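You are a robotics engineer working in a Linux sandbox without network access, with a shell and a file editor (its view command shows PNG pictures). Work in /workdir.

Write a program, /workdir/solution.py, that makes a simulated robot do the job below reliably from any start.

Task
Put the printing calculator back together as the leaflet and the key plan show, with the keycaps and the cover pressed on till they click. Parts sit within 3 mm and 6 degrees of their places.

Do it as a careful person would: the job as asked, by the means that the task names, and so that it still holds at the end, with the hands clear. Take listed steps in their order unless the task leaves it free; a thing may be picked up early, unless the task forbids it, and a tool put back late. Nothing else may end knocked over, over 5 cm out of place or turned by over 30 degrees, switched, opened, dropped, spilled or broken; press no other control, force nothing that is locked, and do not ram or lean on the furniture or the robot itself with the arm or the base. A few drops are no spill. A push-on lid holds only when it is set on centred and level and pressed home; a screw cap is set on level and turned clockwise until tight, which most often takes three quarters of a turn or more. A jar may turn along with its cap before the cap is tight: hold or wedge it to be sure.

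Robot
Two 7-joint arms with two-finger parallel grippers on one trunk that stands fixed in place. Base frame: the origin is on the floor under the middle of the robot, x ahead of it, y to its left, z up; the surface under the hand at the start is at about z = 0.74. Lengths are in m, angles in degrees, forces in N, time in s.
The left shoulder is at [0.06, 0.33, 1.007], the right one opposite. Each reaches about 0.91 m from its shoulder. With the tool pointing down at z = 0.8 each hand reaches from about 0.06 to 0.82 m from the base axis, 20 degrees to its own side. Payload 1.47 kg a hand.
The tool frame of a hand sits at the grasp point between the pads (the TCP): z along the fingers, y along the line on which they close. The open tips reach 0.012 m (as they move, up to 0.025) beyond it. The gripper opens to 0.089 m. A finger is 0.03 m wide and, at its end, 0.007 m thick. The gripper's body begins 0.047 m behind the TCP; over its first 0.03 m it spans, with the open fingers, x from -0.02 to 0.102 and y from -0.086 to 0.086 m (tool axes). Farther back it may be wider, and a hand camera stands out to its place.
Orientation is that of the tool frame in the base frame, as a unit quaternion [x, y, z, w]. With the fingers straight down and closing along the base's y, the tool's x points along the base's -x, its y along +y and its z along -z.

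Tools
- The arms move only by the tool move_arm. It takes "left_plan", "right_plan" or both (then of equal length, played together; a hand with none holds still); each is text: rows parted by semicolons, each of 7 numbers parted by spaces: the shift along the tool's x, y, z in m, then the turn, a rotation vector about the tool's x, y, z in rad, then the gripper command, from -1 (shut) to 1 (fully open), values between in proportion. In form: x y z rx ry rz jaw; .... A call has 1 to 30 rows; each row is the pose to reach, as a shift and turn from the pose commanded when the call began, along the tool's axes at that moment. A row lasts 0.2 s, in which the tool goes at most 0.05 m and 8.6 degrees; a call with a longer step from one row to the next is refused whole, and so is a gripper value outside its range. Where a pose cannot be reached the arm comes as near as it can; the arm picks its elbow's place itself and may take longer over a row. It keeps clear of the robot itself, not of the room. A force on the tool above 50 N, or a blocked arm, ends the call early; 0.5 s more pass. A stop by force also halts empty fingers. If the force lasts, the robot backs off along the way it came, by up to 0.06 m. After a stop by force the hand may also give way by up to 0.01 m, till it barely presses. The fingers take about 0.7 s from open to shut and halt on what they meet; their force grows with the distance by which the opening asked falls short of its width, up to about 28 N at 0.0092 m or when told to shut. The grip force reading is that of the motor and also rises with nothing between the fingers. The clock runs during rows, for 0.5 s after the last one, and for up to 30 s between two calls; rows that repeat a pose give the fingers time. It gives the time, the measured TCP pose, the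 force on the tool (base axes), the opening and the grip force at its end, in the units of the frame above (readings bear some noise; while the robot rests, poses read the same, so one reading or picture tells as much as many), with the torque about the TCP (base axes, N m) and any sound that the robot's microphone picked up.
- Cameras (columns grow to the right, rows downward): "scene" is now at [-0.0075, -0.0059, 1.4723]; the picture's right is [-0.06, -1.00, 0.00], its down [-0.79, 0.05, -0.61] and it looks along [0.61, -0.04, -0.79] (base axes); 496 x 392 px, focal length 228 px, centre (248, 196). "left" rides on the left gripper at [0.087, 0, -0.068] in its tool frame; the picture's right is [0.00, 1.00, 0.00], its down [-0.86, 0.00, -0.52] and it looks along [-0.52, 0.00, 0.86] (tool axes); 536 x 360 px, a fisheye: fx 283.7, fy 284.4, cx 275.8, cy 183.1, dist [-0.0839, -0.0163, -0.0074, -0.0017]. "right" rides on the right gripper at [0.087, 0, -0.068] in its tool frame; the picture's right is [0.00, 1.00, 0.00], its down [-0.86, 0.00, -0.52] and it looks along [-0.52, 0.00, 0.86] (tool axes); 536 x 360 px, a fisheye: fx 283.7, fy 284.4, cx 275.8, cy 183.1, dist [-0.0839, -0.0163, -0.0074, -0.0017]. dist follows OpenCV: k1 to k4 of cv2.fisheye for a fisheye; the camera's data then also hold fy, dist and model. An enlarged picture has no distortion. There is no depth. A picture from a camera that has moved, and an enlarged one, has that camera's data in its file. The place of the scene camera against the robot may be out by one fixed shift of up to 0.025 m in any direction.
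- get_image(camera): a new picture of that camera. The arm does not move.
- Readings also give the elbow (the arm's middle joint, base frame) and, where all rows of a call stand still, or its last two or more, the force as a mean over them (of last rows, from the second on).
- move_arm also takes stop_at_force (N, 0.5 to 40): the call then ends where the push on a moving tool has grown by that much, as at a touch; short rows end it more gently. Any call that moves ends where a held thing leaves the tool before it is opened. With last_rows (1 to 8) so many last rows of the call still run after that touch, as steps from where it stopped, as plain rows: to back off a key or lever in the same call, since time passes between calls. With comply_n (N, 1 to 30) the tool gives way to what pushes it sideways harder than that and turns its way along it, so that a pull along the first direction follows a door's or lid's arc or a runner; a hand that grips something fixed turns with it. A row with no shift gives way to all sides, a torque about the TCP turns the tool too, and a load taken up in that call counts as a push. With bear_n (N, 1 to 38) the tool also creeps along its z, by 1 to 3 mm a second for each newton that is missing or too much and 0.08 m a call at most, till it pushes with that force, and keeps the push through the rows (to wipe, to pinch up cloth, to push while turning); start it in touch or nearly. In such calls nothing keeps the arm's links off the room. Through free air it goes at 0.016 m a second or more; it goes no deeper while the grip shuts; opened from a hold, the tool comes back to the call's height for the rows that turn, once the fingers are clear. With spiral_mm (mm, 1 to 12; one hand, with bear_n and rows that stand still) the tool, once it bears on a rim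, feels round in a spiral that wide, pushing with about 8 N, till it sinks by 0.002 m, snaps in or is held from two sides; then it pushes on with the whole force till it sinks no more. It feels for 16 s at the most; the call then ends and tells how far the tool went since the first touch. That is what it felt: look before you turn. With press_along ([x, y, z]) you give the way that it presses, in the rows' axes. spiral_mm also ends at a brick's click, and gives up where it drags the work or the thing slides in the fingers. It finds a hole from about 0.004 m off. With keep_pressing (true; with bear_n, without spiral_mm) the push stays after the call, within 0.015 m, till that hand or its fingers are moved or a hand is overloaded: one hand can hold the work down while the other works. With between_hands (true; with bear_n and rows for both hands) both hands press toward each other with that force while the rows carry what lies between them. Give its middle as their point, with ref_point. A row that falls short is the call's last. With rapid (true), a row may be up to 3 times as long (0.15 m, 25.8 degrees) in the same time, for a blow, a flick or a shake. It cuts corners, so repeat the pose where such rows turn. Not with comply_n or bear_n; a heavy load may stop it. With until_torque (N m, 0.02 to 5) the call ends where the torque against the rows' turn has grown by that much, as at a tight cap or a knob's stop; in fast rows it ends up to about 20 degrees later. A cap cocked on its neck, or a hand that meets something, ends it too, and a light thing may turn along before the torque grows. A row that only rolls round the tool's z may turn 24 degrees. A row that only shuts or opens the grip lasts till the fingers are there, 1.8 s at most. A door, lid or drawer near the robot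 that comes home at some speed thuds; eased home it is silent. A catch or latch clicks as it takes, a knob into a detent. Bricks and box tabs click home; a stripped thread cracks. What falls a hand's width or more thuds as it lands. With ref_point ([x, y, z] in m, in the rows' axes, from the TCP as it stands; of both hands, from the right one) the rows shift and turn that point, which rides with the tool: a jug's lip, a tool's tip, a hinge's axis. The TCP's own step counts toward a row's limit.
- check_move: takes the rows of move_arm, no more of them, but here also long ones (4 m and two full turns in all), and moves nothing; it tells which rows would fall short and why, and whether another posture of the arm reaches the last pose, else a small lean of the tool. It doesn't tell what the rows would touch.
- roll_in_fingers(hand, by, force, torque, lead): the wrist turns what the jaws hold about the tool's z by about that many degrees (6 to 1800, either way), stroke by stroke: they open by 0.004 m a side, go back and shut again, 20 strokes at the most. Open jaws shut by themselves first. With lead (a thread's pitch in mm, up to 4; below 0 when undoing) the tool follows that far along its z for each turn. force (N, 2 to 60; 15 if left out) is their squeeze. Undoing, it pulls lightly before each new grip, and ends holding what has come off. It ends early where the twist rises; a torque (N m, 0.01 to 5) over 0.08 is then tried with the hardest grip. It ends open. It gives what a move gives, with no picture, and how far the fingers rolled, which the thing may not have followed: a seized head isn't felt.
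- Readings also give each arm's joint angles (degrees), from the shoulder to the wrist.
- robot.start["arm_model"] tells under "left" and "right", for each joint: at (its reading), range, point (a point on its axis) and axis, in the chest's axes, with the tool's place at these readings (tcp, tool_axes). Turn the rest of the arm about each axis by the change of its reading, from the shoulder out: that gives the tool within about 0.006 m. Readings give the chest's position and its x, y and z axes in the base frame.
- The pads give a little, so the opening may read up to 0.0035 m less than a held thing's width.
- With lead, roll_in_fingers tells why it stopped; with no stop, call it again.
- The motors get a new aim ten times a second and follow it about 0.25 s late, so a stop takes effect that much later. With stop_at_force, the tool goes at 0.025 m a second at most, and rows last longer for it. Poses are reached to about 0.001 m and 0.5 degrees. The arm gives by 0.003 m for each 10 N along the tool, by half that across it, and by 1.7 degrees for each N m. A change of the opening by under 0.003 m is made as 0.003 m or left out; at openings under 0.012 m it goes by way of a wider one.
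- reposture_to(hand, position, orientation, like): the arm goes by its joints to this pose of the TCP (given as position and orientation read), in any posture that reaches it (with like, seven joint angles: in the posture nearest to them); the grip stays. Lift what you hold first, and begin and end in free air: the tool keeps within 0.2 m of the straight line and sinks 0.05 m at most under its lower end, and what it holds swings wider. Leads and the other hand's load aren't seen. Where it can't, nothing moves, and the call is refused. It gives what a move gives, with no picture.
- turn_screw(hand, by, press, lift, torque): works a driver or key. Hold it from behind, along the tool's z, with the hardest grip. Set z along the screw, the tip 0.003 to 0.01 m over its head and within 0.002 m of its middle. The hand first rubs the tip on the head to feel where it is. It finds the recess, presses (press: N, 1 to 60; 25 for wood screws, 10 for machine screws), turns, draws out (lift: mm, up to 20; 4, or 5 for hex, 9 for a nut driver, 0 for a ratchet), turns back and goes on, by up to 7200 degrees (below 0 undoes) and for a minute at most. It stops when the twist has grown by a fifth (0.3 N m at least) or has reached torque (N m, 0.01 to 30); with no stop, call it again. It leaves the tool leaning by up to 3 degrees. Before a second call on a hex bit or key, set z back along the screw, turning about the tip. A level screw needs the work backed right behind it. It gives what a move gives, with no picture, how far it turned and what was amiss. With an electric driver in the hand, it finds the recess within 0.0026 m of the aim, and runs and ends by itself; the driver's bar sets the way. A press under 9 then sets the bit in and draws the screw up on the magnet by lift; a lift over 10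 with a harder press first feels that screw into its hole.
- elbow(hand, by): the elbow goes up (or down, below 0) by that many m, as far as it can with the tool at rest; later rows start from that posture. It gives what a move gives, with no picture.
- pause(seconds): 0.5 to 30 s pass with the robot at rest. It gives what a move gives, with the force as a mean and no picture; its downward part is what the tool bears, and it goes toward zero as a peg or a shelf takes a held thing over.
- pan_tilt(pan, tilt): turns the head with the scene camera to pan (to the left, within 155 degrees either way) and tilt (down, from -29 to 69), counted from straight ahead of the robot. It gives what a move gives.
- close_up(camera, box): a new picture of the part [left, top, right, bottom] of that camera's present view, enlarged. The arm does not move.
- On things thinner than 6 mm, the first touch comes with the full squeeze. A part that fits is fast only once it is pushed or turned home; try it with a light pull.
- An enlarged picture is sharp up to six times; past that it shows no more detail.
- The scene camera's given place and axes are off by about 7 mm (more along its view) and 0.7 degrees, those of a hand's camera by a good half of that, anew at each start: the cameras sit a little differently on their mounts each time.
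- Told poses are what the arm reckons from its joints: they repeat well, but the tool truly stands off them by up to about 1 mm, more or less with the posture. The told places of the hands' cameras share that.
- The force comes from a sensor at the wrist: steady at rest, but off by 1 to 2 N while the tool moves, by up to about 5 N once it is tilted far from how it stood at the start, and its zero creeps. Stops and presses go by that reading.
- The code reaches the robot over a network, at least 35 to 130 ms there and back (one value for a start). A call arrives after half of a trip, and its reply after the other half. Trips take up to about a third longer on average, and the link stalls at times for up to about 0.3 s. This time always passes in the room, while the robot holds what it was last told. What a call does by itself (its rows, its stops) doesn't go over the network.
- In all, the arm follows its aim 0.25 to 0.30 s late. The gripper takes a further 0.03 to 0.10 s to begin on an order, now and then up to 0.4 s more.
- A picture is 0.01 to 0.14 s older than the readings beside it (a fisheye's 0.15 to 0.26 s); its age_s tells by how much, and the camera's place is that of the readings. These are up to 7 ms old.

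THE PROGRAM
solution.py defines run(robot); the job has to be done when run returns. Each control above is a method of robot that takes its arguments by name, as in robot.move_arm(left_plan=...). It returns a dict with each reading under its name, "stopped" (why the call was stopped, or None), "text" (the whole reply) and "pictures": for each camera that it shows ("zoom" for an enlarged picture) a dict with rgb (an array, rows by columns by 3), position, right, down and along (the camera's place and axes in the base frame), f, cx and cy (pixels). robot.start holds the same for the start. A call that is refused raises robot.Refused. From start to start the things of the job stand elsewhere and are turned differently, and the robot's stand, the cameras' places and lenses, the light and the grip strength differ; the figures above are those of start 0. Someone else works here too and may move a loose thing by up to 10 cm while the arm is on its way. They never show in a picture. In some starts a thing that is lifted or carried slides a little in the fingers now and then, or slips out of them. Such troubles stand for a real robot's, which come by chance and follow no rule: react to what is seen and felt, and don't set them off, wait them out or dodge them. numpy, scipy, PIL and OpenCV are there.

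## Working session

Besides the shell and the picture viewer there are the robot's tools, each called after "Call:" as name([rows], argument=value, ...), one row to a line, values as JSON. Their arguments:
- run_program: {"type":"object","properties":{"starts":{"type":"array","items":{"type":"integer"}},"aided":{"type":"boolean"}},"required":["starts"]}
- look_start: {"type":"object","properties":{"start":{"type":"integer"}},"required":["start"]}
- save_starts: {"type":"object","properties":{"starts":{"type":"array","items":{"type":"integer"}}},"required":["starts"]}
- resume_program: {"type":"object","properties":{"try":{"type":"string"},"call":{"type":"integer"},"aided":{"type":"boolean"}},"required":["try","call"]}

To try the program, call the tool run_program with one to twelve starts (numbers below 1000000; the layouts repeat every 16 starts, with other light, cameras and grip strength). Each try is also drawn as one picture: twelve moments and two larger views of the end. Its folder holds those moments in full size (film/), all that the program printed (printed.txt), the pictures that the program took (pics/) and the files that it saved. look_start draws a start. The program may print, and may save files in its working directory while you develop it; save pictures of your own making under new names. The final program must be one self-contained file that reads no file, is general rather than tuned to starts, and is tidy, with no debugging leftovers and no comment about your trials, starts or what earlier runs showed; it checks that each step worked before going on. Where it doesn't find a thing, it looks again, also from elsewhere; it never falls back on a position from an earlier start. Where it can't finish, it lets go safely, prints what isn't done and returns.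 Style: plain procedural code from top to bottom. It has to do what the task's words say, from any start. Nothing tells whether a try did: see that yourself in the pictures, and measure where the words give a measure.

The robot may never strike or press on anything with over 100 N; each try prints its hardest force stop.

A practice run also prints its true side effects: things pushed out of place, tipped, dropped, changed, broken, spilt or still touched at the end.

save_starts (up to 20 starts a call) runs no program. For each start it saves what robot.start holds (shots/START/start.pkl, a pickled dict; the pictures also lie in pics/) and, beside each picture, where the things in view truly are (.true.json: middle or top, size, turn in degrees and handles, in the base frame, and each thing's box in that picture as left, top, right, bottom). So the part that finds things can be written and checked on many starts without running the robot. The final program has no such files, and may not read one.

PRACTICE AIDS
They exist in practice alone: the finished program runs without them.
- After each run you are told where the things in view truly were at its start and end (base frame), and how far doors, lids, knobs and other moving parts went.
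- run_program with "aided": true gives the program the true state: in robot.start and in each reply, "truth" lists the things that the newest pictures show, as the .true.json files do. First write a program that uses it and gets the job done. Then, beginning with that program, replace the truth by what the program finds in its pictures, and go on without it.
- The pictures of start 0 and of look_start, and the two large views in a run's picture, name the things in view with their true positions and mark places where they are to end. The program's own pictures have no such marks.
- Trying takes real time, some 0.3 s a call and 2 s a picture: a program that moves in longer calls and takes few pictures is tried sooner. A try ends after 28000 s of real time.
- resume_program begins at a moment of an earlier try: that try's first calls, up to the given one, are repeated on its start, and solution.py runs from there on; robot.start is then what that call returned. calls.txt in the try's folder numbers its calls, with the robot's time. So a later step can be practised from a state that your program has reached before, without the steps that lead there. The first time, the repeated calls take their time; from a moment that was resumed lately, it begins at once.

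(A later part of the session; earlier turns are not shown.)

```bash
cd /workdir; cat src/f_room.py src/g_plan.py src/h_survey.py
```

```text
# ---------------------------------------------------------------- room for the gripper

BOARD_HEIGHT, BOARD_SLOPE = 280.0, 0.6
GRIPPER_BODY = [block(-26, 26, -54, 54, -85, -47), block(26, 106, -17, 17, -100, -58), block(-58, 50, -54, 54, -250, -85)]


def finger_blocks(gap):
    tip, face = tip_length(gap), gap / 2
    finger = [block(-13, 13, face, face + 8, tip - 3, tip), block(-16, 16, face, face + 8, tip - 42, tip - 3),
              block(-8.5, 8.5, face + 8, face + 15, tip - 42, tip - 8),
              block(-10, 10, face, face + 35, tip - 62, tip - 46), block(-10, 10, face, face + 53, tip - 80, tip - 62)]
    return finger + [corners * (1, -1, 1) for corners in finger]


def lattice(corners, step):
    sides = [np.linspace(low, high, int((high - low) / step) + 2) for low, high in zip(corners.min(0), corners.max(0))]
    return np.array(list(product(*sides)))


@cache
def gripper_points(gap):
    return np.vstack([lattice(corners, 5 if corners[:, 2].max() > 0 else 12) for corners in finger_blocks(gap)]
                     + [lattice(corners, 30) for corners in GRIPPER_BODY])


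def calculator_blocks(job):
    return ([(job.calculator, corners) for corners in CALCULATOR_BLOCKS]
            + [(job.calculator @ SEATS[name], box(kind_of(name).size)) for name in job.fitted])


def rest_blocks(job):
    return [] if job.rest is None else [(job.rest, corners) for corners in REST_BLOCKS]


def loose_blocks(job, but=None):
    return [(pose, box(kind_of(name).size)) for name, pose in job.loose.items() if name != but]


def obstacles(job, but=None):
    return calculator_blocks(job) + rest_blocks(job) + loose_blocks(job, but)


def distances(points, blocks):
    """How far each point is from the nearest of the blocks, each given as its pose and its corners."""
    nearest = np.full(len(points), np.inf)
    for pose, corners in blocks:
        local = (points - pose[:3, 3]) @ pose[:3, :3]
        outside = np.maximum(np.maximum(corners.min(0) - local, local - corners.max(0)), 0)
        nearest = np.minimum(nearest, (outside ** 2).sum(1))
    return np.sqrt(nearest)


def board_distances(job, points):
    """How far each point is from the leaflet and the key plan, which lean back."""
    height = points[:, 2] - TABLE
    feet = points - np.outer(height, (BOARD_SLOPE, 0, 1))
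    return np.where(height < BOARD_HEIGHT, sample(job.map.to_boards, pixels(job.map, feet)), np.inf)


def room(job, tool, gap, blocks):
    """The gripper's least distance from the table, the boards and the blocks."""
    points = apply(tool, gripper_points(gap))
    low = points[points[:, 2] < TABLE + 90]
    return min(points[:, 2].min() - TABLE, board_distances(job, points).min() - 5, distances(low, blocks).min(initial=99))


# ---------------------------------------------------------------- going from place to place

def drawn_in(job, hand, pose):
    """The pose, drawn toward the shoulder as far as the arm's reach and the boards demand."""
    step = shift(*unit((job.shoulder[hand] - pose[:3, 3])[:2]) * 4)
    for _ in range(40):
        clear = job.map is None or board_distances(job, apply(pose, gripper_points(FULL_GAP))).min() > 15
        if clear and wrist(job, hand, pose)[0] < MOST_STRETCH:
            break
        pose = step @ pose
    return pose


def way_up(job, hand, pose):
    poses = [pose]
    while poses[-1][2, 3] < TRAVEL_HEIGHT - 1:
        poses.append(drawn_in(job, hand, shift(z=min(30, TRAVEL_HEIGHT - poses[-1][2, 3])) @ poses[-1]))
    return poses


def travel(job, hand, goal, gap=None):
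    """Takes the tool over everything on the table to the goal, turning the way its last joint allows."""
    up, down = way_up(job, hand, job.aim[hand]), way_up(job, hand, goal)[::-1]
    a, b = up[-1], down[0]
    joint = job.reading[hand + "_joint angles"][6] * SIDE[hand]
    spin_a = joint + (wrist(job, hand, a)[1] - joint + 180) % 360 - 180
    spin_b = wrist(job, hand, b)[1]
    count = int(max(apart(a, b)[0] / 38, (abs(spin_b - spin_a) + apart(a, b)[0] / 8) / 7)) + 1
    across = [tool_at(job, hand, (a + t * (b - a))[:3, 3], (a + t * (b - a))[:3, 2], spin_a + t * (spin_b - spin_a))
              for t in np.arange(1, count) / count]
    return follow(job, hand, up[1:] + [drawn_in(job, hand, pose) for pose in across] + down + [goal], gap)


def park(job, hand):
    """Takes the hand out of the way of the other one and of the scene camera."""
    place = np.array([230, 580 * SIDE[hand], TABLE + 270])
    if norm(job.aim[hand][:3, 3] - place) > 10:
        spin = np.clip(job.reading[hand + "_joint angles"][6] * SIDE[hand], -90, 90)
        travel(job, hand, tool_at(job, hand, place, DOWN, spin))


def go(job, hand, goal, gap=None):
    park(job, OTHER[hand])
    return travel(job, hand, goal, gap)


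# ---------------------------------------------------------------- choosing grips

OPENING, HOVER = 8, 45.0
PITCHES = (0, 10, -10, 20, -20, 30, -30, 40, -40, 50, -50)


def tool_on(yaw, pitch, gap, spare):
    """The tool pose whose fingers end level with the origin, pitched about the line on which they close.

    The lower corner of pitched pads lies spare mm beyond the origin.
    """
    pose = turn("z", yaw) @ turn("y", 180 + pitch)
    side = np.sign(-pitch)
    corner = apply(pose, (13 * side, 0, tip_length(gap) - 3))
    return shift(*np.r_[unit(pose[:2, 0]) * side * spare, 3] - corner) @ pose


@cache
def grips_of(name):
    """The ways to hold a part: the tool's pose in the part's frame, the width between the pads, and a cost."""
    kind, grips = kind_of(name), []
    for (yaw, width, depth, along), flip, pitch in product(kind.holds, (0, 180), PITCHES):
        run = abs(apply(turn("z", yaw), kind.size)[0])
        pose = turn("z", yaw) @ shift(along, 0, kind.size[2] / 2 - depth) @ tool_on(flip, pitch, width, min(13, run / 4))
        grips.append(SimpleNamespace(pose=pose, width=width, cost=abs(along) / 15 + abs(depth - kind.holds[0][2]) / 4))
    return grips


def strain(job, hand, tool):
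    """How awkward a pose is for this arm; infinite where it, or the hover above it, is out of reach."""
    if not (reaches(job, hand, tool) and reaches(job, hand, shift(z=HOVER) @ tool)):
        return np.inf
    stretch, spin = wrist(job, hand, tool)
    lean = np.degrees(np.arccos(min(-tool[2, 2], 1)))
    across = max(-SIDE[hand] * tool[1, 3], 0)
    return lean / 10 + 4 * max(-tool[2, 0], 0) + (spin / 130) ** 2 + max(stretch - 610, 0) / 30 + (across / 150) ** 2


def cramp(job, tool, gap, blocks):
    """How tight it is round the gripper; infinite where it would touch something."""
    space = room(job, tool, gap, blocks)
    return np.inf if space < 0.5 else max(4 - space, 0) / 2


def alike(name, pose):
    """The poses in which the part lies just as it does in this one."""
    rolls = (0, 15, -15) if kind_of(name).round else (0,)
    turns = (0,) if name in STEMS else range(0, 360, kind_of(name).period)
    return [pose @ turn("z", yaw) @ turn("x", roll) for yaw in turns for roll in rolls]


def plan(job, name, start, goal):
    """The easiest way to carry a part from the start to the goal; None if there is none."""
    blocks, ways = obstacles(job, but=name), []
    for hand, grip in product(HANDS, grips_of(name)):
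        starts, goals = ([(strain(job, hand, pose @ grip.pose), pose) for pose in alike(name, end)] for end in (start, goal))
        cost = grip.cost + 2 * job.failed.count((hand, id(grip)))
        ways += [SimpleNamespace(cost=cost + a + b, name=name, hand=hand, grip=grip, start=here, goal=there)
                 for (a, here), (b, there) in product(starts, goals) if a + b < np.inf]
    best = SimpleNamespace(cost=np.inf)
    for way in sorted(ways, key=lambda way: way.cost):
        for pose in (way.start, way.goal):
            if way.cost < best.cost:
                way.cost += cramp(job, pose @ way.grip.pose, way.grip.width + OPENING, blocks)
        best = min(best, way, key=lambda way: way.cost)
    return best if best.cost < np.inf else None


def way_to_seat(job, name, start):
    return plan(job, name, start, job.calculator @ shift(z=kind_of(name).free) @ SEATS[name])


def free_places(job, name, keep_clear):
    """A few places on the table with room for the part and for the gripper round it, the handiest first."""
    size = kind_of(name).size
    places = grid(range(300, 701, 20), range(-480, 481, 20), TABLE + size[2] / 2)
    borders = np.minimum(shows(job.map, job.map.to_edge, places), shows(job.map, job.map.to_boards, places))
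    space = np.minimum(distances(places, obstacles(job, but=name) + keep_clear), borders - 30) - norm(size[:2]) / 2
    costs = np.maximum(45 - space, 0) / 8 + norm(places[:, :2] - (480, 0), axis=1) / 100
    costs[space < 15] = np.inf
    chosen = []
    while len(chosen) < 5 and costs.min() < np.inf:
        chosen.append(places[costs.argmin()])
        costs[norm(places - chosen[-1], axis=1) < 90] = np.inf
    return chosen


def way_aside(job, name, keep_clear=(), onward=None):
    """A way to a free place on the table; with onward, to one from where the way to the seat costs less than that."""
    best, best_cost = None, np.inf
    for rank, place in enumerate(free_places(job, name, list(keep_clear))):
        for yaw in range(0, 360 if name in STEMS else kind_of(name).period, 45):
            goal = shift(*place) @ turn("z", heading(job.loose[name]) + yaw)
            way = plan(job, name, job.loose[name], goal)
            cost = way.cost + rank / 2 if way else np.inf
            if onward and cost < best_cost:
                then = way_to_seat(job, name, goal)
                cost += then.cost if then and then.cost < onward else np.inf
            if cost < best_cost:
                best, best_cost = way, cost
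    return best


# ---------------------------------------------------------------- the table as the scene camera shows it

MAP_LOW, MAP_HIGH, FARTHEST = (220, -680), (1040, 620), 950


def distance_map(mask):
    return cv2.distanceTransform((~mask).astype(np.uint8), cv2.DIST_L2, 5)


def grown(mask, by):
    return distance_map(mask) <= by


def shrunk(mask, by):
    return distance_map(~mask) > by


def covered(view, blocks):
    """The pixels that the blocks cover."""
    mask = np.zeros(view.image.shape[:2], np.uint8)
    for pose, corners in blocks:
        cv2.fillConvexPoly(mask, cv2.convexHull(pixels(view, corners, pose).astype(np.int32)), 1)
    return mask > 0


def places_in(view, mask, name):
    kind = kind_of(name)
    axes = [np.arange(low, high, kind.grain) for low, high in zip(MAP_LOW, MAP_HIGH)]
    centres = np.stack(np.meshgrid(*axes, TABLE + kind.size[2] / 2), -1).reshape(-1, 3)
    return centres[shows(view, mask.astype(np.float32), centres) > 0.5, :2]


def picture_table(job, pan=0):
    for hand in HANDS:
        park(job, hand)
    job.robot.pan_tilt(pan=pan, tilt=52)
    job.lens["scene"] = job.robot.get_image(camera="scene")["pictures"]["scene"]
    return [close_up(job, "scene", block(x0, x1, y, y + 440, TABLE, TABLE + 50))
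            for x0, x1 in ((240, 580), (580, 1020)) for y in (-670, -250, 170)]


def map_table(job, tiles):
    """Notes where the table, the calculator, the boards and the rest are; tells whether the calculator shows."""
    top = top_view(tiles, MAP_LOW, MAP_HIGH, TABLE, 1.0)
    top.colours = colour_maps(top.image)
    wood = (top.colours["wood"] > 0.5) & top.seen
    bare = top.ground[shrunk(wood, 12)]
    table = grown(covered(top, [(np.eye(4), np.vstack([bare, bare * (0, 1, 1) + (MAP_HIGH[0], 0, 0)]))]), 12)
    top.to_edge = distance_map(~table)
    solid = table & ~wood
    pose = find_calculator(job, top, places_in(top, grown(cv2.blur(top.colours["blue"], (9, 9)) > 0.6, 120), "calculator"))
    if pose is None:
        return False
    job.calculator = pose
    solid &= ~grown(covered(top, calculator_blocks(job)), 3)
    core = grown(shrunk(table & ~grown(shrunk(~solid, 7), 7), 48), 48)
    boards = shrunk(core, 25) | grown(core, 25) & solid & (top.colours["slate"] < 0.3)
    top.to_boards = distance_map(boards)
    top.islands = solid & ~boards & (top.to_edge > 8) & (top.ground[..., 0] < FARTHEST)
    green = top.image[..., 1]
    shade = np.clip((cv2.medianBlur(green.astype(np.uint8), 15) / (green + 1) - 1.03) / 0.1, 0, 1)
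    shade *= cv2.medianBlur(wood.astype(np.uint8), 21) * (top.to_edge > 25)
    top.colours["shade"] = cv2.GaussianBlur(shade.astype(np.float32), (0, 0), 1.5)
    busy = cv2.GaussianBlur(top.colours["shade"], (0, 0), 35)
    found = spot(top, "rest", places_in(top, busy > 0.5 * busy.max(), "rest"))
    job.rest = found[0][1] if found and found[0][0] > 0.2 else None
    job.map = top
    return True


def leads_in(view, mask, names):
    """Where loose parts of these kinds seem to lie within the mask: a list of kinds and poses."""
    leads = []
    for name in names:
        for score, pose in spot(view, name, places_in(view, mask, name), most=14 if name == "cap" else 1):
            if score > 0.45:
                leads.append((name, pose))
                mask = mask & ~covered(view, [(pose, box(kind_of(name).size + 4))])
    return leads
```

```bash
cd /workdir; cat src/i_look.py src/k_run.py
```

```text
# ---------------------------------------------------------------- looking with the hand cameras

def own_fingers(job, hand):
    return [(tool_pose(job, hand), corners) for corners in finger_blocks(finger_gap(job, hand))]


def lookout(job, hand, target, distance, lean, spin):
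    """The tool pose from which the hand's camera has the target in its middle; None if the arm can't get there."""
    outward = unit(np.r_[(target - job.shoulder[hand])[:2], 0])
    tool = shift(*target)
    for _ in range(3):
        tool = tool_at(job, hand, tool[:3, 3], DOWN + lean * outward, spin)
        tool = shift(*target - apply(tool @ job.seat[hand], (0, 0, distance))) @ tool
    clear = job.map is None or room(job, tool, FULL_GAP, obstacles(job)) > 15
    return tool if clear and reaches(job, hand, tool) else None


def calculator_view(job, hand):
    view = close_up(job, hand, apply(job.calculator, block(-110, 110, -145, 145, 30, 30)))
    view.colours = colour_maps(view.image)
    return view


def calibrate(job, hand):
    """Works out how the hand's camera sits on its mount from views of the calculator; tells whether they agree."""
    target = apply(job.calculator, (0, -25, 35))
    tools = [lookout(job, hand, target, 250, lean, spin) for spin in range(-120, 121, 30) for lean in (0.15, 0.55, 1.0)]
    tools = [tool for tool in tools if tool is not None]
    chosen = [0] if tools else []
    while 0 < len(chosen) < min(5, len(tools)):
        chosen.append(np.argmax([min(apart(tool, tools[i])[1] for i in chosen) for tool in tools]))
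    sightings = []
    for i in sorted(chosen):
        if go(job, hand, tools[i], FULL_GAP):
            view = calculator_view(job, hand)
            pose = find_calculator(job, view, places_near(job.calculator[:2, 3], 50, 5))
            if pose is not None:
                job.calculator = pose
                sightings.append((view.told, inv(view.pose) @ pose))
    if len(sightings) < 3:
        return False

    def misfits(guess):
        standing = on_table(*guess[6:9]) @ shift(z=guess[9])
        seen = [untwist(inv(standing) @ told @ twist(guess[:6]) @ pose) / (0.6, 0.6, 0.6, 0.2, 0.2, 0.15)
                for told, pose in sightings]
        return np.r_[np.ravel(seen), guess[:6] / (5, 5, 9, 0.5, 0.5, 0.5), guess[9] / 0.2]

    solution = least_squares(misfits, np.r_[np.zeros(6), job.calculator[:2, 3], heading(job.calculator), 0])
    P("calibrated", hand, len(tools), len(sightings), solution.x, abs(solution.fun).max(), solution.fun[:-7].reshape(-1, 6).std(0))  # DBG
    if abs(solution.fun).max() > 6:
        return False
    job.mount[hand], job.calculator = twist(solution.x[:6]), on_table(*solution.x[6:9])
    return True


def calibrate_scene(job):
    """Shifts the scene camera's place till it shows the calculator where the hands have found it."""
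    picture_table(job)
    view = calculator_view(job, "scene")
    seen = find_calculator(job, view, places_near(job.calculator[:2, 3], 60, 5))
    if seen is None or apart(seen, job.calculator)[1] > 3:
        return False
    job.mount["scene"] = inv(view.told) @ job.calculator @ inv(seen) @ view.pose
    P("scene mount", six(job.mount["scene"]))  # DBG
    return True


def locate(job, hand, name, guess, within):
    """Looks for a loose part of this kind near the guess; gives its own name and its pose, or None."""
    kind = kind_of(name)
    span = norm(kind.size[:2]) / 2 + within + 25
    view = close_up(job, hand, block(-span, span, -span, span, 0, 0) + guess[:3, 3])
    view.colours = colour_maps(view.image)
    found = spot(view, name, places_near(guess[:2, 3], within, kind.grain))
    if not found or found[0][0] < 0.3:
        P("   not spotted", name, found)  # DBG
        snap("unspotted " + name, view, guess)  # DBG
        return None
    raised = distances(apply(found[0][1], lattice(box(kind.size), 6)), rest_blocks(job)).min() < 8
    height, tilt = (8, 12) if raised else (0.7, 0.3)
    sigma = (8, 8, height, 0.01 if kind.round else tilt, tilt, 10)
    reaches = (3 * kind.grain, 1.5 * kind.grain, 1.5, 0.8, 0.5)
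    blocks = own_fingers(job, hand) + obstacles(job)
    pose, share = max((fit(view, start, kind.edges, sigma, reaches, blocks)
                       for start in (guess, found[0][1], found[0][1] @ turn("z", 90))), key=lambda fitted: fitted[1])
    likeness = 1.0
    if kind is KINDS["cap"]:
        likeness, key, pose = read_key(view, pose)
        likeness, name = likeness + 0.2 * (key == name), key
    P("   located", name, "score %.2f share %.2f likeness %.2f" % (found[0][0], share, likeness), six(pose), "off", (pose - guess)[:3, 3], raised)  # DBG
    snap("locate " + name, view, pose)  # DBG
    return (name, pose) if share > 0.6 and likeness > 0.85 and name not in job.fitted else None


def look_down_on(job, point, spin=0):
    """Brings a hand's camera over the point, unless one is there already; gives that hand, or None."""
    hands = sorted(HANDS, key=lambda hand: norm((point - job.shoulder[hand])[:2]))
    for hand in hands:
        camera = job.aim[hand] @ job.seat[hand]
        aside = apply(inv(camera), point)
        if not spin and norm((camera[:3, 3] - point)[:2]) < 90 and 170 < aside[2] < 260 and norm(aside[:2]) < 80:
            return hand
    for lean, hand in product((0.25, 0.55, 0.8, 1.1) if spin else (0.55, 0.8, 1.1, 0.25), hands):
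        tool = lookout(job, hand, point, 215, lean, spin)
        if tool is not None and go(job, hand, tool, FULL_GAP):
            return hand
    return None


def inspect(job, name, guess):
    """Notes the part that lies near the guess, if one shows there from one of several sides."""
    for spin in (0, 100, -100):
        hand = look_down_on(job, guess[:3, 3], spin)
        found = hand and locate(job, hand, name, guess, 20)
        if found:
            job.loose[found[0]] = found[1]
            return


def missing_kinds(job):
    missing = [name for name in SEATS if name not in job.fitted and name not in job.loose]
    return [name for name in ("cover", "roll", "cartridge", "platen") if name in missing] + ["cap"] * any(
        name in STEMS for name in missing)


def survey(job):
    """Brings the map and the places of the loose parts up to date; tells whether the calculator was found."""
    if not any(map_table(job, picture_table(job, pan)) for pan in (0, 15, -15)):
        return False
    known, job.loose = job.loose, {}
    leads = []
    for name, pose in leads_in(job.map, job.map.islands, missing_kinds(job)):
        same = [other for other in known if kind_of(other) is kind_of(name) and norm((known[other] - pose)[:2, 3]) < 7
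                and (name == "cap" or abs((heading(known[other]) - heading(pose) + 90) % 180 - 90) < 15)]
        if same:
            job.loose[same[0]] = known.pop(same[0])
        else:
            leads.append((name, pose))
    leads += known.items()
    P("survey: kept", list(job.loose), "leads", [(n, p[:2, 3].round().tolist()) for n, p in leads])  # DBG
    snap_map(job)  # DBG
    here = np.array([300, -600])
    while leads:
        name, pose = leads.pop(np.argmin([norm(pose[:2, 3] - here) + 500 * (pose[1, 3] > 0) for _, pose in leads]))
        here = pose[:2, 3]
        if name not in job.loose and missing_kinds(job):
            inspect(job, name, pose)
    return True


def sweep(job, name):
    """Goes over the table with the hand cameras, from behind the calculator on, till the part is found."""
    places = grid(range(320, 900, 180), range(-630, 631, 180), TABLE)
    places = places[shows(job.map, job.map.to_edge, places) > 0]
    for place in sorted(places, key=lambda place: norm(place - job.calculator[:3, 3] - (150, 0, 0))):
        hand = name not in job.loose and look_down_on(job, place + (0, 0, 40))
        if hand:
            view = close_up(job, hand, block(-170, 170, -170, 170, 0, 0) + place)
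            top = top_view([view], place[:2] - 170, place[:2] + 170, TABLE, 1.0)
            top.colours = colour_maps(top.image)
            bare = (shows(job.map, job.map.to_edge, top.ground) > 0) & (shows(job.map, job.map.to_boards, top.ground) > 0)
            known = calculator_blocks(job) + loose_blocks(job) + own_fingers(job, hand)
            leads = leads_in(top, top.seen & bare & ~covered(top, known), missing_kinds(job))
            P("   sweep", place, [(n, p[:2, 3].round().tolist()) for n, p in leads])  # DBG
            snap("sweep", view, shift(*place))  # DBG
            for kind, pose in leads:
                inspect(job, kind, pose)


# ---------------------------------------------------------------- the job

ATTEMPTS = 8
FARTHEST_SEAT, HANDY_SEAT = 800, 700


def begin(robot):
    job = SimpleNamespace(robot=robot, reading=robot.start, heard="", gap={}, aim={}, shoulder={}, seat={},
                          mount={camera: np.eye(4) for camera in HANDS + ("scene",)}, lens=dict(robot.start["pictures"]),
                          map=None, calculator=np.eye(4), rest=None, loose={}, fitted=[], failed=[])
    for hand in HANDS:
        job.gap[hand] = FULL_GAP
        job.aim[hand] = tool_pose(job, hand)
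        job.seat[hand] = inv(job.aim[hand]) @ camera_pose(job.lens[hand])
        job.shoulder[hand] = (np.array(robot.start["chest position"]) + robot.start["arm_model"][hand]["point"][0]) * 1000
    return job


def get_ready(job):
    """Finds the calculator, calibrates the cameras on it and finds the parts."""
    for pan in (0, 15, -15):
        if map_table(job, picture_table(job, pan)) and all(calibrate(job, hand) for hand in HANDS) and calibrate_scene(job):
            return survey(job)
    return False


def seat_distance(job):
    """How far the farthest seat is from the nearer shoulder."""
    return max(min(norm((job.calculator @ seat)[:2, 3] - job.shoulder[hand][:2]) for hand in HANDS) for seat in SEATS.values())


def draw_near(job):
    """Clears a lane in front of the calculator and pulls it toward the robot by its cartridge holder."""
    lanes = []
    for angle in (0, 20, -20, 40, -40):
        pull = apply(turn("z", angle), (HANDY_SEAT - seat_distance(job), 0, 0))
        lane = [(shift(*pull * part) @ job.calculator, CASE) for part in np.linspace(0.2, 1, 5)]
        if all(distances(apply(pose, lattice(corners, 10)), lane).min() > 10 for pose, corners in rest_blocks(job)):
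            inside = [name for name, pose in job.loose.items()
                      if distances(apply(pose, lattice(box(kind_of(name).size), 10)), lane).min() < 22]
            lanes.append((len(inside) + abs(angle) / 10, pull, lane, inside))
    if not lanes:
        return
    _, pull, lane, inside = min(lanes, key=lambda option: option[0])
    P("draw near", pull, inside)  # DBG
    if not all(carry(job, way_aside(job, name, lane)) for name in inside):
        return
    way = plan(job, "holder", job.calculator @ HOLDER, shift(*pull) @ job.calculator @ HOLDER)
    if not (way and go(job, way.hand, shift(z=HOVER) @ way.start @ way.grip.pose, way.grip.width + OPENING)
            and measure_calculator(job, way.hand)):
        return
    way.start = job.calculator @ HOLDER
    if grasp(job, way):
        follow(job, way.hand, [shift(*pull) @ job.aim[way.hand]], pace=5, stop_at_force=20)
        tell(job, way.hand, "   pulled")  # DBG
        follow(job, way.hand, [tool_pose(job, way.hand)])
        let_go(job, way.hand)


def make_room(job, name):
    """Moves one of the part's neighbours out of the way; tells whether it did."""
    around = [(job.loose[name], box(kind_of(name).size + 60))]
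    for other in sorted(job.loose, key=lambda other: apart(job.loose[other], job.loose[name])[0])[1:3]:
        way = way_aside(job, other, around)
        if way:
            return carry(job, way)
    return False


def choose_way(job, name):
    """The way to the seat, after the part or its neighbours have been laid better where that is needed."""
    way = way_to_seat(job, name, job.loose[name])
    if way and way.cost < 7:
        return way
    aside = way_aside(job, name, onward=way.cost - 3 if way else np.inf)
    P("   direct", way and way.cost, "aside", aside and aside.cost)  # DBG
    if way and not aside:
        return way
    moved = carry(job, aside) if aside else make_room(job, name)
    return way_to_seat(job, name, job.loose[name]) if moved else None


def fit_part(job, name):
    """Takes the part to its seat, presses it home if it is to click, and checks it; tells whether it is done."""
    for attempt in range(ATTEMPTS):
        P("=====", name, attempt, job.reading["time"])  # DBG
        if (attempt or name not in job.loose) and not survey(job):
            continue
        if name not in job.loose:
            sweep(job, name)
        if name not in job.loose:
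            return False
        way = choose_way(job, name)
        if not way:
            continue
        if pick(job, way):
            if put_on(job, way):
                clicked = not kind_of(name).clicks or press(job, name) or press(job, name)
                if sits_right(job, name):
                    return clicked
            else:
                put_down(job, way, way.start)
        P("   FAILED", name)  # DBG
        job.failed.append((way.hand, id(way.grip)))
    return False


def assemble(job):
    for _ in range(3):
        if seat_distance(job) > FARTHEST_SEAT:
            draw_near(job)
            survey(job)
    for name in SEATS:
        if not fit_part(job, name):
            return
        job.fitted.append(name)


def run(robot):
    job = begin(robot)
    if get_ready(job):
        P("loose", {n: p[:3, 3].round().tolist() + [round(heading(p))] for n, p in job.loose.items()})  # DBG
        save(job)  # DBG
        assemble(job)
    for hand in HANDS:
        park(job, hand)
    undone = [name for name in SEATS if name not in job.fitted]
    print("Not fitted: " + ", ".join(undone) if undone else "The calculator is assembled.")
```

```bash
cd /workdir; cat src/j_hands.py dev/dbg.py; cat dev/xlib.py; ls runs tmp shots | head -120
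```

```text
# ---------------------------------------------------------------- picking up and letting go

def holds_on(job, way):
    return abs(finger_gap(job, way.hand) - way.grip.width) < 2


def lower(job, hand, tool, force, pace=2.0):
    """Lowers the tool to this pose unless it touches something; gives the height by which it stays above it."""
    arrived = follow(job, hand, [tool], pace=pace, stop_at_force=force)
    short = tool_pose(job, hand)[2, 3] - tool[2, 3]
    if arrived and short > 1.5:
        follow(job, hand, [shift(z=-short) @ tool], pace=pace, stop_at_force=force)
    return tool_pose(job, hand)[2, 3] - tool[2, 3]


def let_go(job, hand, rise=HOVER):
    follow(job, hand, [], min(finger_gap(job, hand) + 6, FULL_GAP))
    follow(job, hand, [shift(z=rise) @ job.aim[hand]], pace=15)


def grasp(job, way):
    """Comes down from the hover and shuts the fingers on the thing; tells whether it is between them."""
    hand, tool = way.hand, way.start @ way.grip.pose
    follow(job, hand, [shift(z=kind_of(way.name).size[2] + 10) @ tool], pace=20)
    short = lower(job, hand, tool, 6, pace=5)
    tell(job, hand, "   down short %.1f" % short)  # DBG
    if short < 2:
        follow(job, hand, [], 0)
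        way.held = inv(tool_pose(job, hand)) @ way.start
        tell(job, hand, "   shut")  # DBG
        if holds_on(job, way):
            return True
    let_go(job, hand)
    return False


def pick(job, way):
    """Finds the part anew from the hover, takes it and lifts it; tells whether it is held."""
    name, hand, grip = way.name, way.hand, way.grip
    P("   plan", name, hand, "cost %.1f" % way.cost, six(grip.pose), np.round(wrist(job, hand, way.start @ grip.pose)), np.round(wrist(job, hand, way.goal @ grip.pose)), way.goal[:3, 3])  # DBG
    if not go(job, hand, shift(z=HOVER) @ way.start @ grip.pose, grip.width + OPENING):
        tell(job, hand, "   GO FAILED", True)  # DBG
        return False
    found = locate(job, hand, name, job.loose.pop(name), 8)
    if not found:
        return False
    job.loose[found[0]] = found[1]
    start = min(alike(name, found[1]), key=lambda pose: apart(pose, way.start)[1])
    if found[0] != name or apart(start, way.start)[1] > 20:
        return False
    way.start = start
    if room(job, start @ grip.pose, grip.width + OPENING, obstacles(job, but=name)) < 0 or not grasp(job, way):
        return False
    del job.loose[name]
    follow(job, hand, [shift(z=HOVER) @ job.aim[hand]], pace=15)
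    tell(job, hand, "   lifted")  # DBG
    return holds_on(job, way)


def put_down(job, way, pose):
    """Sets the held part down on the table in this pose; tells whether it was still held."""
    tool = pose @ inv(way.held)
    go(job, way.hand, shift(z=HOVER) @ tool)
    tell(job, way.hand, "   put down")  # DBG
    if not holds_on(job, way):
        return False
    follow(job, way.hand, [shift(z=20) @ tool], pace=15)
    lower(job, way.hand, tool, 4, pace=4)
    let_go(job, way.hand)
    job.loose[way.name] = pose
    return True


def carry(job, way):
    return way is not None and pick(job, way) and put_down(job, way, way.goal)


def measure_held(job, way):
    """Notes how the part sits in the fingers now; tells whether it shows there."""
    tool, kind = tool_pose(job, way.hand), kind_of(way.name)
    view = close_up(job, way.hand, apply(tool @ way.held, box(kind.size + 20)))
    axes = abs(way.held[:3, :3].T)
    sigma = np.r_[axes @ (3, 1, 3), axes @ (1.5, 8, 1.5)] * (1, 1, 1, 0.001 if kind.round else 1, 1, 1)
    best, best_share = None, 0.55
    for x, z in sorted(places_near((0, 0), 8, 2), key=norm):
        pose, share = fit(view, tool @ shift(x, 0, z) @ way.held, edges_of(way.name), sigma, (2, 1.2, 0.7, 0.4),
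                          own_fingers(job, way.hand), prior=tool @ way.held)
        if share > best_share:
            best, best_share = pose, share + 0.05
        if best_share > 0.75:
            break
    P("   held", way.name, "share %.2f" % (best_share - 0.05), (x, z), "change", best is not None and six(inv(tool) @ best @ inv(way.held) @ shift(*way.held[:3, 3])) - np.r_[way.held[:3, 3], 0, 0, 0])  # DBG
    snap("held " + way.name, view, tool @ way.held if best is None else best, tool)  # DBG
    if best is not None:
        way.held = inv(tool) @ best
    return best is not None


def measure_calculator(job, hand, blocks=()):
    """Refines the calculator's pose from where the hand is; tells whether it stands about where it was."""
    view = close_up(job, hand, apply(job.calculator, block(-80, 80, -120, 58, 30, 45)))
    pose, share = fit_calculator(job, view, job.calculator, (3, 3, 2, 0.3, 0.3, 1), (4, 2, 1, 0.6, 0.4),
                                 own_fingers(job, hand) + list(blocks))
    P("   calc share %.2f" % share, "change", six(inv(job.calculator) @ pose))  # DBG
    snap("calc", view, pose)  # DBG
    if share > 0.5:
        job.calculator = pose
    return share > 0.5


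# ---------------------------------------------------------------- putting a part on the calculator

TRIALS = np.vstack([(0, 0, 0), disc(0.9, count=3), (0, 0, 0), -disc(0.9, count=3), disc(1.7, count=8)])


def put_on(job, way):
    """Sets the held part into its seat, feeling for it round the measured place; tells whether it went in."""
    hand, kind = way.hand, kind_of(way.name)
    seat = inv(job.calculator) @ shift(z=-kind.free) @ way.goal

    def tool_for(height, aside=(0, 0, 0)):
        return job.calculator @ shift(*aside) @ shift(z=height) @ seat @ inv(way.held)

    def measured():
        return (holds_on(job, way) and measure_held(job, way)
                and measure_calculator(job, hand, [(tool_pose(job, hand) @ way.held, box(kind.size))]))

    arrived = go(job, hand, tool_for(kind.rim + 24))
    tell(job, hand, "   arrived", not arrived)  # DBG
    if not (arrived and measured()):
        return False
    follow(job, hand, [tool_for(kind.rim + 4)], pace=5, stop_at_force=6)
    job.heard = ""
    for count, aside in enumerate(TRIALS):
        if count % 4 == 0 and not measured():
            return False
        follow(job, hand, [tool_for(kind.rim + 2.5, aside)], pace=10)
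        short = lower(job, hand, tool_for(kind.free, aside), 6)
        tell(job, hand, "   trial %s short %.1f" % (aside[:2], short))  # DBG
        if not holds_on(job, way):
            return False
        if short < 2.3:
            let_go(job, hand, 20)
            return True
        follow(job, hand, [shift(z=3) @ job.aim[hand]], pace=10)
    return False


def press(job, name):
    """Presses on the part with the shut fingertips till it clicks; tells whether it did."""
    top = job.calculator @ SEATS[name] @ shift(z=kind_of(name).size[2] / 2)
    blocks = obstacles(job)
    tools = [(hand, top @ tool_on(yaw, pitch, 0, 0)) for hand in HANDS for yaw in range(0, 360, 90) for pitch in PITCHES[:9]]
    costs = [strain(job, hand, tool) + cramp(job, tool, 0, blocks) + sum(apart(tool, job.aim[hand])) / 60 for hand, tool in tools]
    if min(costs) == np.inf:
        return False
    hand, tool = tools[np.argmin(costs)]
    above = shift(z=kind_of(name).rim + 6) @ tool
    if apart(above, job.aim[hand])[1] < 15 and apart(above, job.aim[hand])[0] < 40:
        follow(job, hand, [], 0)
        follow(job, hand, [above], pace=15)
    else:
        go(job, hand, above, 0)
    for force in (20, 30, 40):
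        lower(job, hand, shift(z=-20) @ tool, force)
        tell(job, hand, "   press %d at %.1f" % (force, (tool_pose(job, hand) - tool)[2, 3]))  # DBG
        follow(job, hand, [shift(z=4) @ tool], pace=10)
        if "snap" in job.heard or "click" in job.heard:
            break
    follow(job, hand, [shift(z=HOVER) @ tool], 40, pace=20)
    return "snap" in job.heard or "click" in job.heard


def shows_seated(job, hand, name):
    """Whether the hand's camera shows the part in its seat."""
    kind = kind_of(name)
    if not (hand and measure_calculator(job, hand, [(job.calculator @ SEATS[name], box(kind.size))])):
        return False
    seat = job.calculator @ SEATS[name]
    view = close_up(job, hand, apply(seat, box(kind.size + 16)))
    pose, share = fit(view, seat, edges_of(name), (1, 1, 2, 0.01 if kind.round else 2, 2, 2), (2.5, 1.5, 0.8, 0.5),
                      own_fingers(job, hand) + calculator_blocks(job))
    P("   seated", name, "share %.2f" % share, six(inv(seat) @ pose))  # DBG
    snap("seated " + name, view, pose, seat)  # DBG
    distance, angle = apart(seat, pose)
    return share > 0.55 and distance < 2.7 and angle < 5.5


def sits_right(job, name):
    """Whether the part shows in its seat, from where the hand is or else from other sides."""
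    place = (job.calculator @ SEATS[name])[:3, 3]
    hand = min(HANDS, key=lambda hand: norm(job.aim[hand][:3, 3] - place))
    if norm(job.aim[hand][:3, 3] - place) < 120 and shows_seated(job, hand, name):
        return True
    return any(shows_seated(job, look_down_on(job, place, spin), name) for spin in (0, 100, -100))


import pickle as _pk, time as _tm, os as _os, copy as _cp
np.set_printoptions(precision=2, suppress=True, linewidth=200, legacy='1.25')
DEBUG = []
_N = [0]
def P(*a):
    with open('out.txt', 'a') as f: print(*a, file=f)
def six(T): return np.round(untwist(T), 2)
def tell(job, h, tag='', text=False):
    r = job.reading
    P(tag, h[0], 't', r['time'], 'err', np.round((tool_pose(job, h) - job.aim[h])[:3, 3], 2), '%.2f' % apart(tool_pose(job, h), job.aim[h])[1], 'F', r[h + '_contact_force'], 'gap', r[h + '_finger_gap'], 'STOP' if r['stopped'] else '', 'REACH' if 'out of reach' in r['text'] else '', job.heard[-40:])
    if text: P('      AT', tool_pose(job, h)[:3, 3], r[h + '_joint angles'], r['stopped'], r['text'][:300].replace('\n', ' | '))
def _jpg(im): return cv2.imencode('.jpg', np.clip(im + 0.5, 0, 255).astype(np.uint8)[..., ::-1], [cv2.IMWRITE_JPEG_QUALITY, 96, cv2.IMWRITE_JPEG_SAMPLING_FACTOR, cv2.IMWRITE_JPEG_SAMPLING_FACTOR_444])[1]
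def snap(tag, view, pose, extra=None):
    _N[0] += 1
    P('      [#%d %s]' % (_N[0], tag))
    with open('views.pkl', 'ab') as f: _pk.dump(dict(n=_N[0], tag=tag, jpg=_jpg(view.image), vpose=view.pose, f=view.f, centre=view.centre, pose=pose, extra=extra), f)
def snap_map(job): snap('map', job.map, job.calculator, dict(job.loose))
def save(job):
    j = _cp.copy(job); j.robot = None; j.lens = {}; j.reading = {k: v for k, v in job.reading.items() if k != 'pictures'}
    j.map = SimpleNamespace(pose=job.map.pose, f=job.map.f, centre=job.map.centre, to_boards=job.map.to_boards.astype(np.float16), to_edge=job.map.to_edge.astype(np.float16))
    _pk.dump(j, open('job.pkl', 'wb'))
import numpy as np, pickle, cv2, time, os
from scipy.spatial.transform import Rotation as Rot
S={'r':None,'jaw':{'left':1.0,'right':1.0},'log':[], 'n':0}
def note(r,tag=''):
    if 'left_position' in r: S['r']=r
    S['log'].append((tag,{k:v for k,v in r.items()}))
    return r
def dump(name='log.pkl'):
    pickle.dump(S['log'],open(name,'wb'))
def P(*a):
    with open('out.txt','a') as f: print(*a,file=f)
CMD={}
def meas(h):
    r=S['r']; return np.array(r[h+'_position'],float), Rot.from_quat(r[h+'_orientation']).as_matrix()
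def pose(h):
    if h not in CMD: CMD[h]=meas(h)
    return CMD[h]
def oldpose(h):
    r=S['r']; return np.array(r[h+'_position'],float), Rot.from_quat(r[h+'_orientation']).as_matrix()
def down(yaw=0,tilt=0,roll=0):
    return Rot.from_euler('z',yaw,degrees=True).as_matrix()@Rot.from_euler('y',-tilt,degrees=True).as_matrix()@Rot.from_euler('x',roll,degrees=True).as_matrix()@np.diag([-1.,1,-1])
def rows(h,p,R,jaw,step=0.04,ang=8,hold=0):
    p0,R0=pose(h); d=R0.T@(np.array(p)-p0); w=Rot.from_matrix(R0.T@R).as_rotvec()
    n=int(max(1,np.ceil(np.linalg.norm(d)/step),np.ceil(np.degrees(np.linalg.norm(w))/ang)))
    return [np.r_[d*k/n,w*k/n,jaw] for k in list(range(1,n+1))+[n]*hold]
def txt(rs): return '; '.join(' '.join('%.5f'%v for v in r) for r in rs)
def go(robot,h,p,R,jaw=None,tag='',step=0.04,hold=0,**kw):
    if jaw is not None: S['jaw'][h]=jaw
    while True:
        rs=rows(h,p,R,S['jaw'][h],step=step,hold=hold)
        r=note(robot.move_arm(**{h+'_plan':txt(rs[:30])},**kw),tag)
        p0,R0=pose(h); l=rs[:30][-1]
        CMD[h]=meas(h) if r['stopped'] else (p0+R0@l[:3],R0@Rot.from_rotvec(l[3:6]).as_matrix())
        if len(rs)<=30 or r['stopped']: break
    p1,R1=meas(h)
    P(tag,h,'err mm',np.round((p1-p)*1000,1),'deg',np.round(np.degrees(Rot.from_matrix(R1@R.T).as_rotvec()),2),r['stopped'],'F',r[h+'_contact_force'],'gap',r[h+'_finger_gap'],r[h+'_grasp_force'],'t',r['time'])
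    return r
def project(pic,P):
    P=np.atleast_2d(P)-pic['position']; x=P@pic['right']; y=P@pic['down']; z=P@pic['along']
    if pic.get('model')=='fisheye':
        r=np.hypot(x,y)+1e-12; t=np.arctan2(r,z); k=pic['dist']; td=t*(1+k[0]*t**2+k[1]*t**4+k[2]*t**6+k[3]*t**8)
        return np.c_[pic['cx']+pic['f']*td*x/r,pic['cy']+pic['fy']*td*y/r]
    return np.c_[pic['cx']+pic['f']*x/z,pic['cy']+pic['f']*y/z]
def zoom_at(robot,h,pic,P,half,tag=''):
    u,v=project(pic,P)[0]
    H,W=pic['rgb'].shape[:2]
    u=np.clip(u,half,W-half); v=np.clip(v,half,H-half)
    return note(robot.close_up(camera=h,box=[int(u-half),int(v-half),int(u+half),int(v+half)]),tag)

CAMP=np.array([0.087,0,-0.068])
def look_pose(target,dist,az,el):
    R=down(az,58.8-el); a=R@np.array([-0.518,0,0.855])
    return np.array(target)-a*dist-R@CAMP,R
def look(robot,h,target,dist,az,el,halves=(60,),tag='',pts=None):
    p,R=look_pose(target,dist,az,el)
    r=go(robot,h,p,R,tag=tag,hold=2)
    pic=note(robot.get_image(camera=h),tag+'_full')['pictures'][h]
    for hf in halves:
        for q in (pts or [target]): zoom_at(robot,h,pic,np.array(q),hf,tag)

def axis_rot(a,t):
    K=np.array([[0,-a[2],a[1]],[a[2],0,-a[0]],[-a[1],a[0],0]])
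    return np.eye(3)+np.sin(t)*K+(1-np.cos(t))*K@K
def fk(h,q):
    m=S['am'][h]; R=np.eye(3); t=S['chest'].copy(); A=[];O=[]
    for a,p,d in zip(m['axis'],m['point'],q-np.radians(m['at'])):
        a=np.array(a)/np.linalg.norm(a); Rj=axis_rot(a,d); A.append(R@a); O.append(R@p+t)
        t=t+R@(p-Rj@p); R=R@Rj
    p=R@m['tcp']+t; A=np.array(A)
    return p,R@np.array(m['tool_axes']).T,np.vstack([np.cross(A,p-np.array(O)).T,A.T])
def ik(h,p,R):
    m=S['am'][h]; lim=np.radians(m['range']); lo=lim[:,0]+0.12; hi=lim[:,1]-0.12
    sh=np.array(m['point'][0])+S['chest']; w=p-0.247*R[:,2]-sh; az=np.arctan2(w[1],w[0])*m['axis'][0][2]
    best=None
    for q7 in (-2.0,0,2.0):
        q0=np.array([az,0.2,0,1.5,0,1.3,q7]); q=q0.copy()
        for it in range(60):
            pp,RR,J=fk(h,q); e=np.r_[p-pp,0.25*Rot.from_matrix(R@RR.T).as_rotvec()]; J[3:]*=0.25
            Jp=J.T@np.linalg.inv(J@J.T+1e-4*np.eye(6))
            g=np.array([az-q[0],0,-q[2],0,-0.3*q[4],0,-4*np.sign(q[6])*max(0,abs(q[6])-2.6)])*(0.3 if it<45 else 0)
            dq=Jp@e+g-Jp@(J@g); dq*=min(1,0.4/(np.abs(dq).max()+1e-9)); q=np.clip(q+dq,lo,hi)
        err=np.linalg.norm(e)
        c=err*1000+abs(q[2])+0.3*abs(q[4])
        if best is None or c<best[0]: best=(c,err,q)
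    return best[2] if best[1]<3e-4 else None
def init(robot):
    note(robot.start,'start'); S['am']=robot.start['arm_model']; S['chest']=np.array(robot.start['chest position'])
def jump(robot,h,p,R,tag=''):
    p=np.array(p,float); q=ik(h,p,R)
    if q is None: P(tag,'no ik'); return None
    try: r=note(robot.reposture_to(hand=h,position=[float(v) for v in p],orientation=[float(v) for v in Rot.from_matrix(R).as_quat()],like=[float(v) for v in np.degrees(q)]),tag)
    except robot.Refused as e:
        P(tag,'refused',e); return None
    CMD[h]=(p,R); p1,R1=meas(h)
    P(tag,h,'jump err',np.round((p1-p)*1000,1),np.round(np.degrees(Rot.from_matrix(R1@R.T).as_rotvec()),2),r['stopped'],np.degrees(q).round(),r[h+'_joint angles'],'t',r['time'])
    return r
def look(robot,h,target,dist,az,el,halves=(60,),tag='',pts=None):
    p,R=look_pose(target,dist,az,el)
    if not jump(robot,h,p,R,tag=tag): return None
    note(robot.pause(seconds=0.5))
    pic=note(robot.get_image(camera=h),tag+'_full')['pictures'][h]
    for hf in halves:
        for q in (pts or [target]): zoom_at(robot,h,pic,np.array(q),hf,tag)
    return pic
runs:
003_start7
004_start7
005_start7
006_start7
007_start7
008_start7
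009_start7
010_start7
011_start2
011_start6
012_start0
012_start10
012_start12
012_start13
012_start14
012_start15
012_start3
012_start4
012_start5
012_start8
013_start14
013_start7
014_start16
014_start17
014_start18
014_start19
014_start20
014_start21
014_start22
014_start23
014_start24
014_start25
014_start26
014_start27

shots:
0
1
10
11
12
13
14
15
2
3
4
5
6
7
8
9

tmp:
a.png
b.png
ba.py
ba2.py
base.py
g1.py
k1.py
legends.txt
log.sh
m.py
mkjobs.py
mont.py
o2.py
ortho.py
p1.py
p2.py
s1.py
s2.py
s3.py
s4.py
s5.py
s6.py
scenes0.png
scenes1.png
t2.py
tops.pkl
tr.py
tri.py
u1.py
u2.py
u3.py
u4.py
u5.py
u6.py
v.py
v1.py
v2.py
v3.py
v4.py
```

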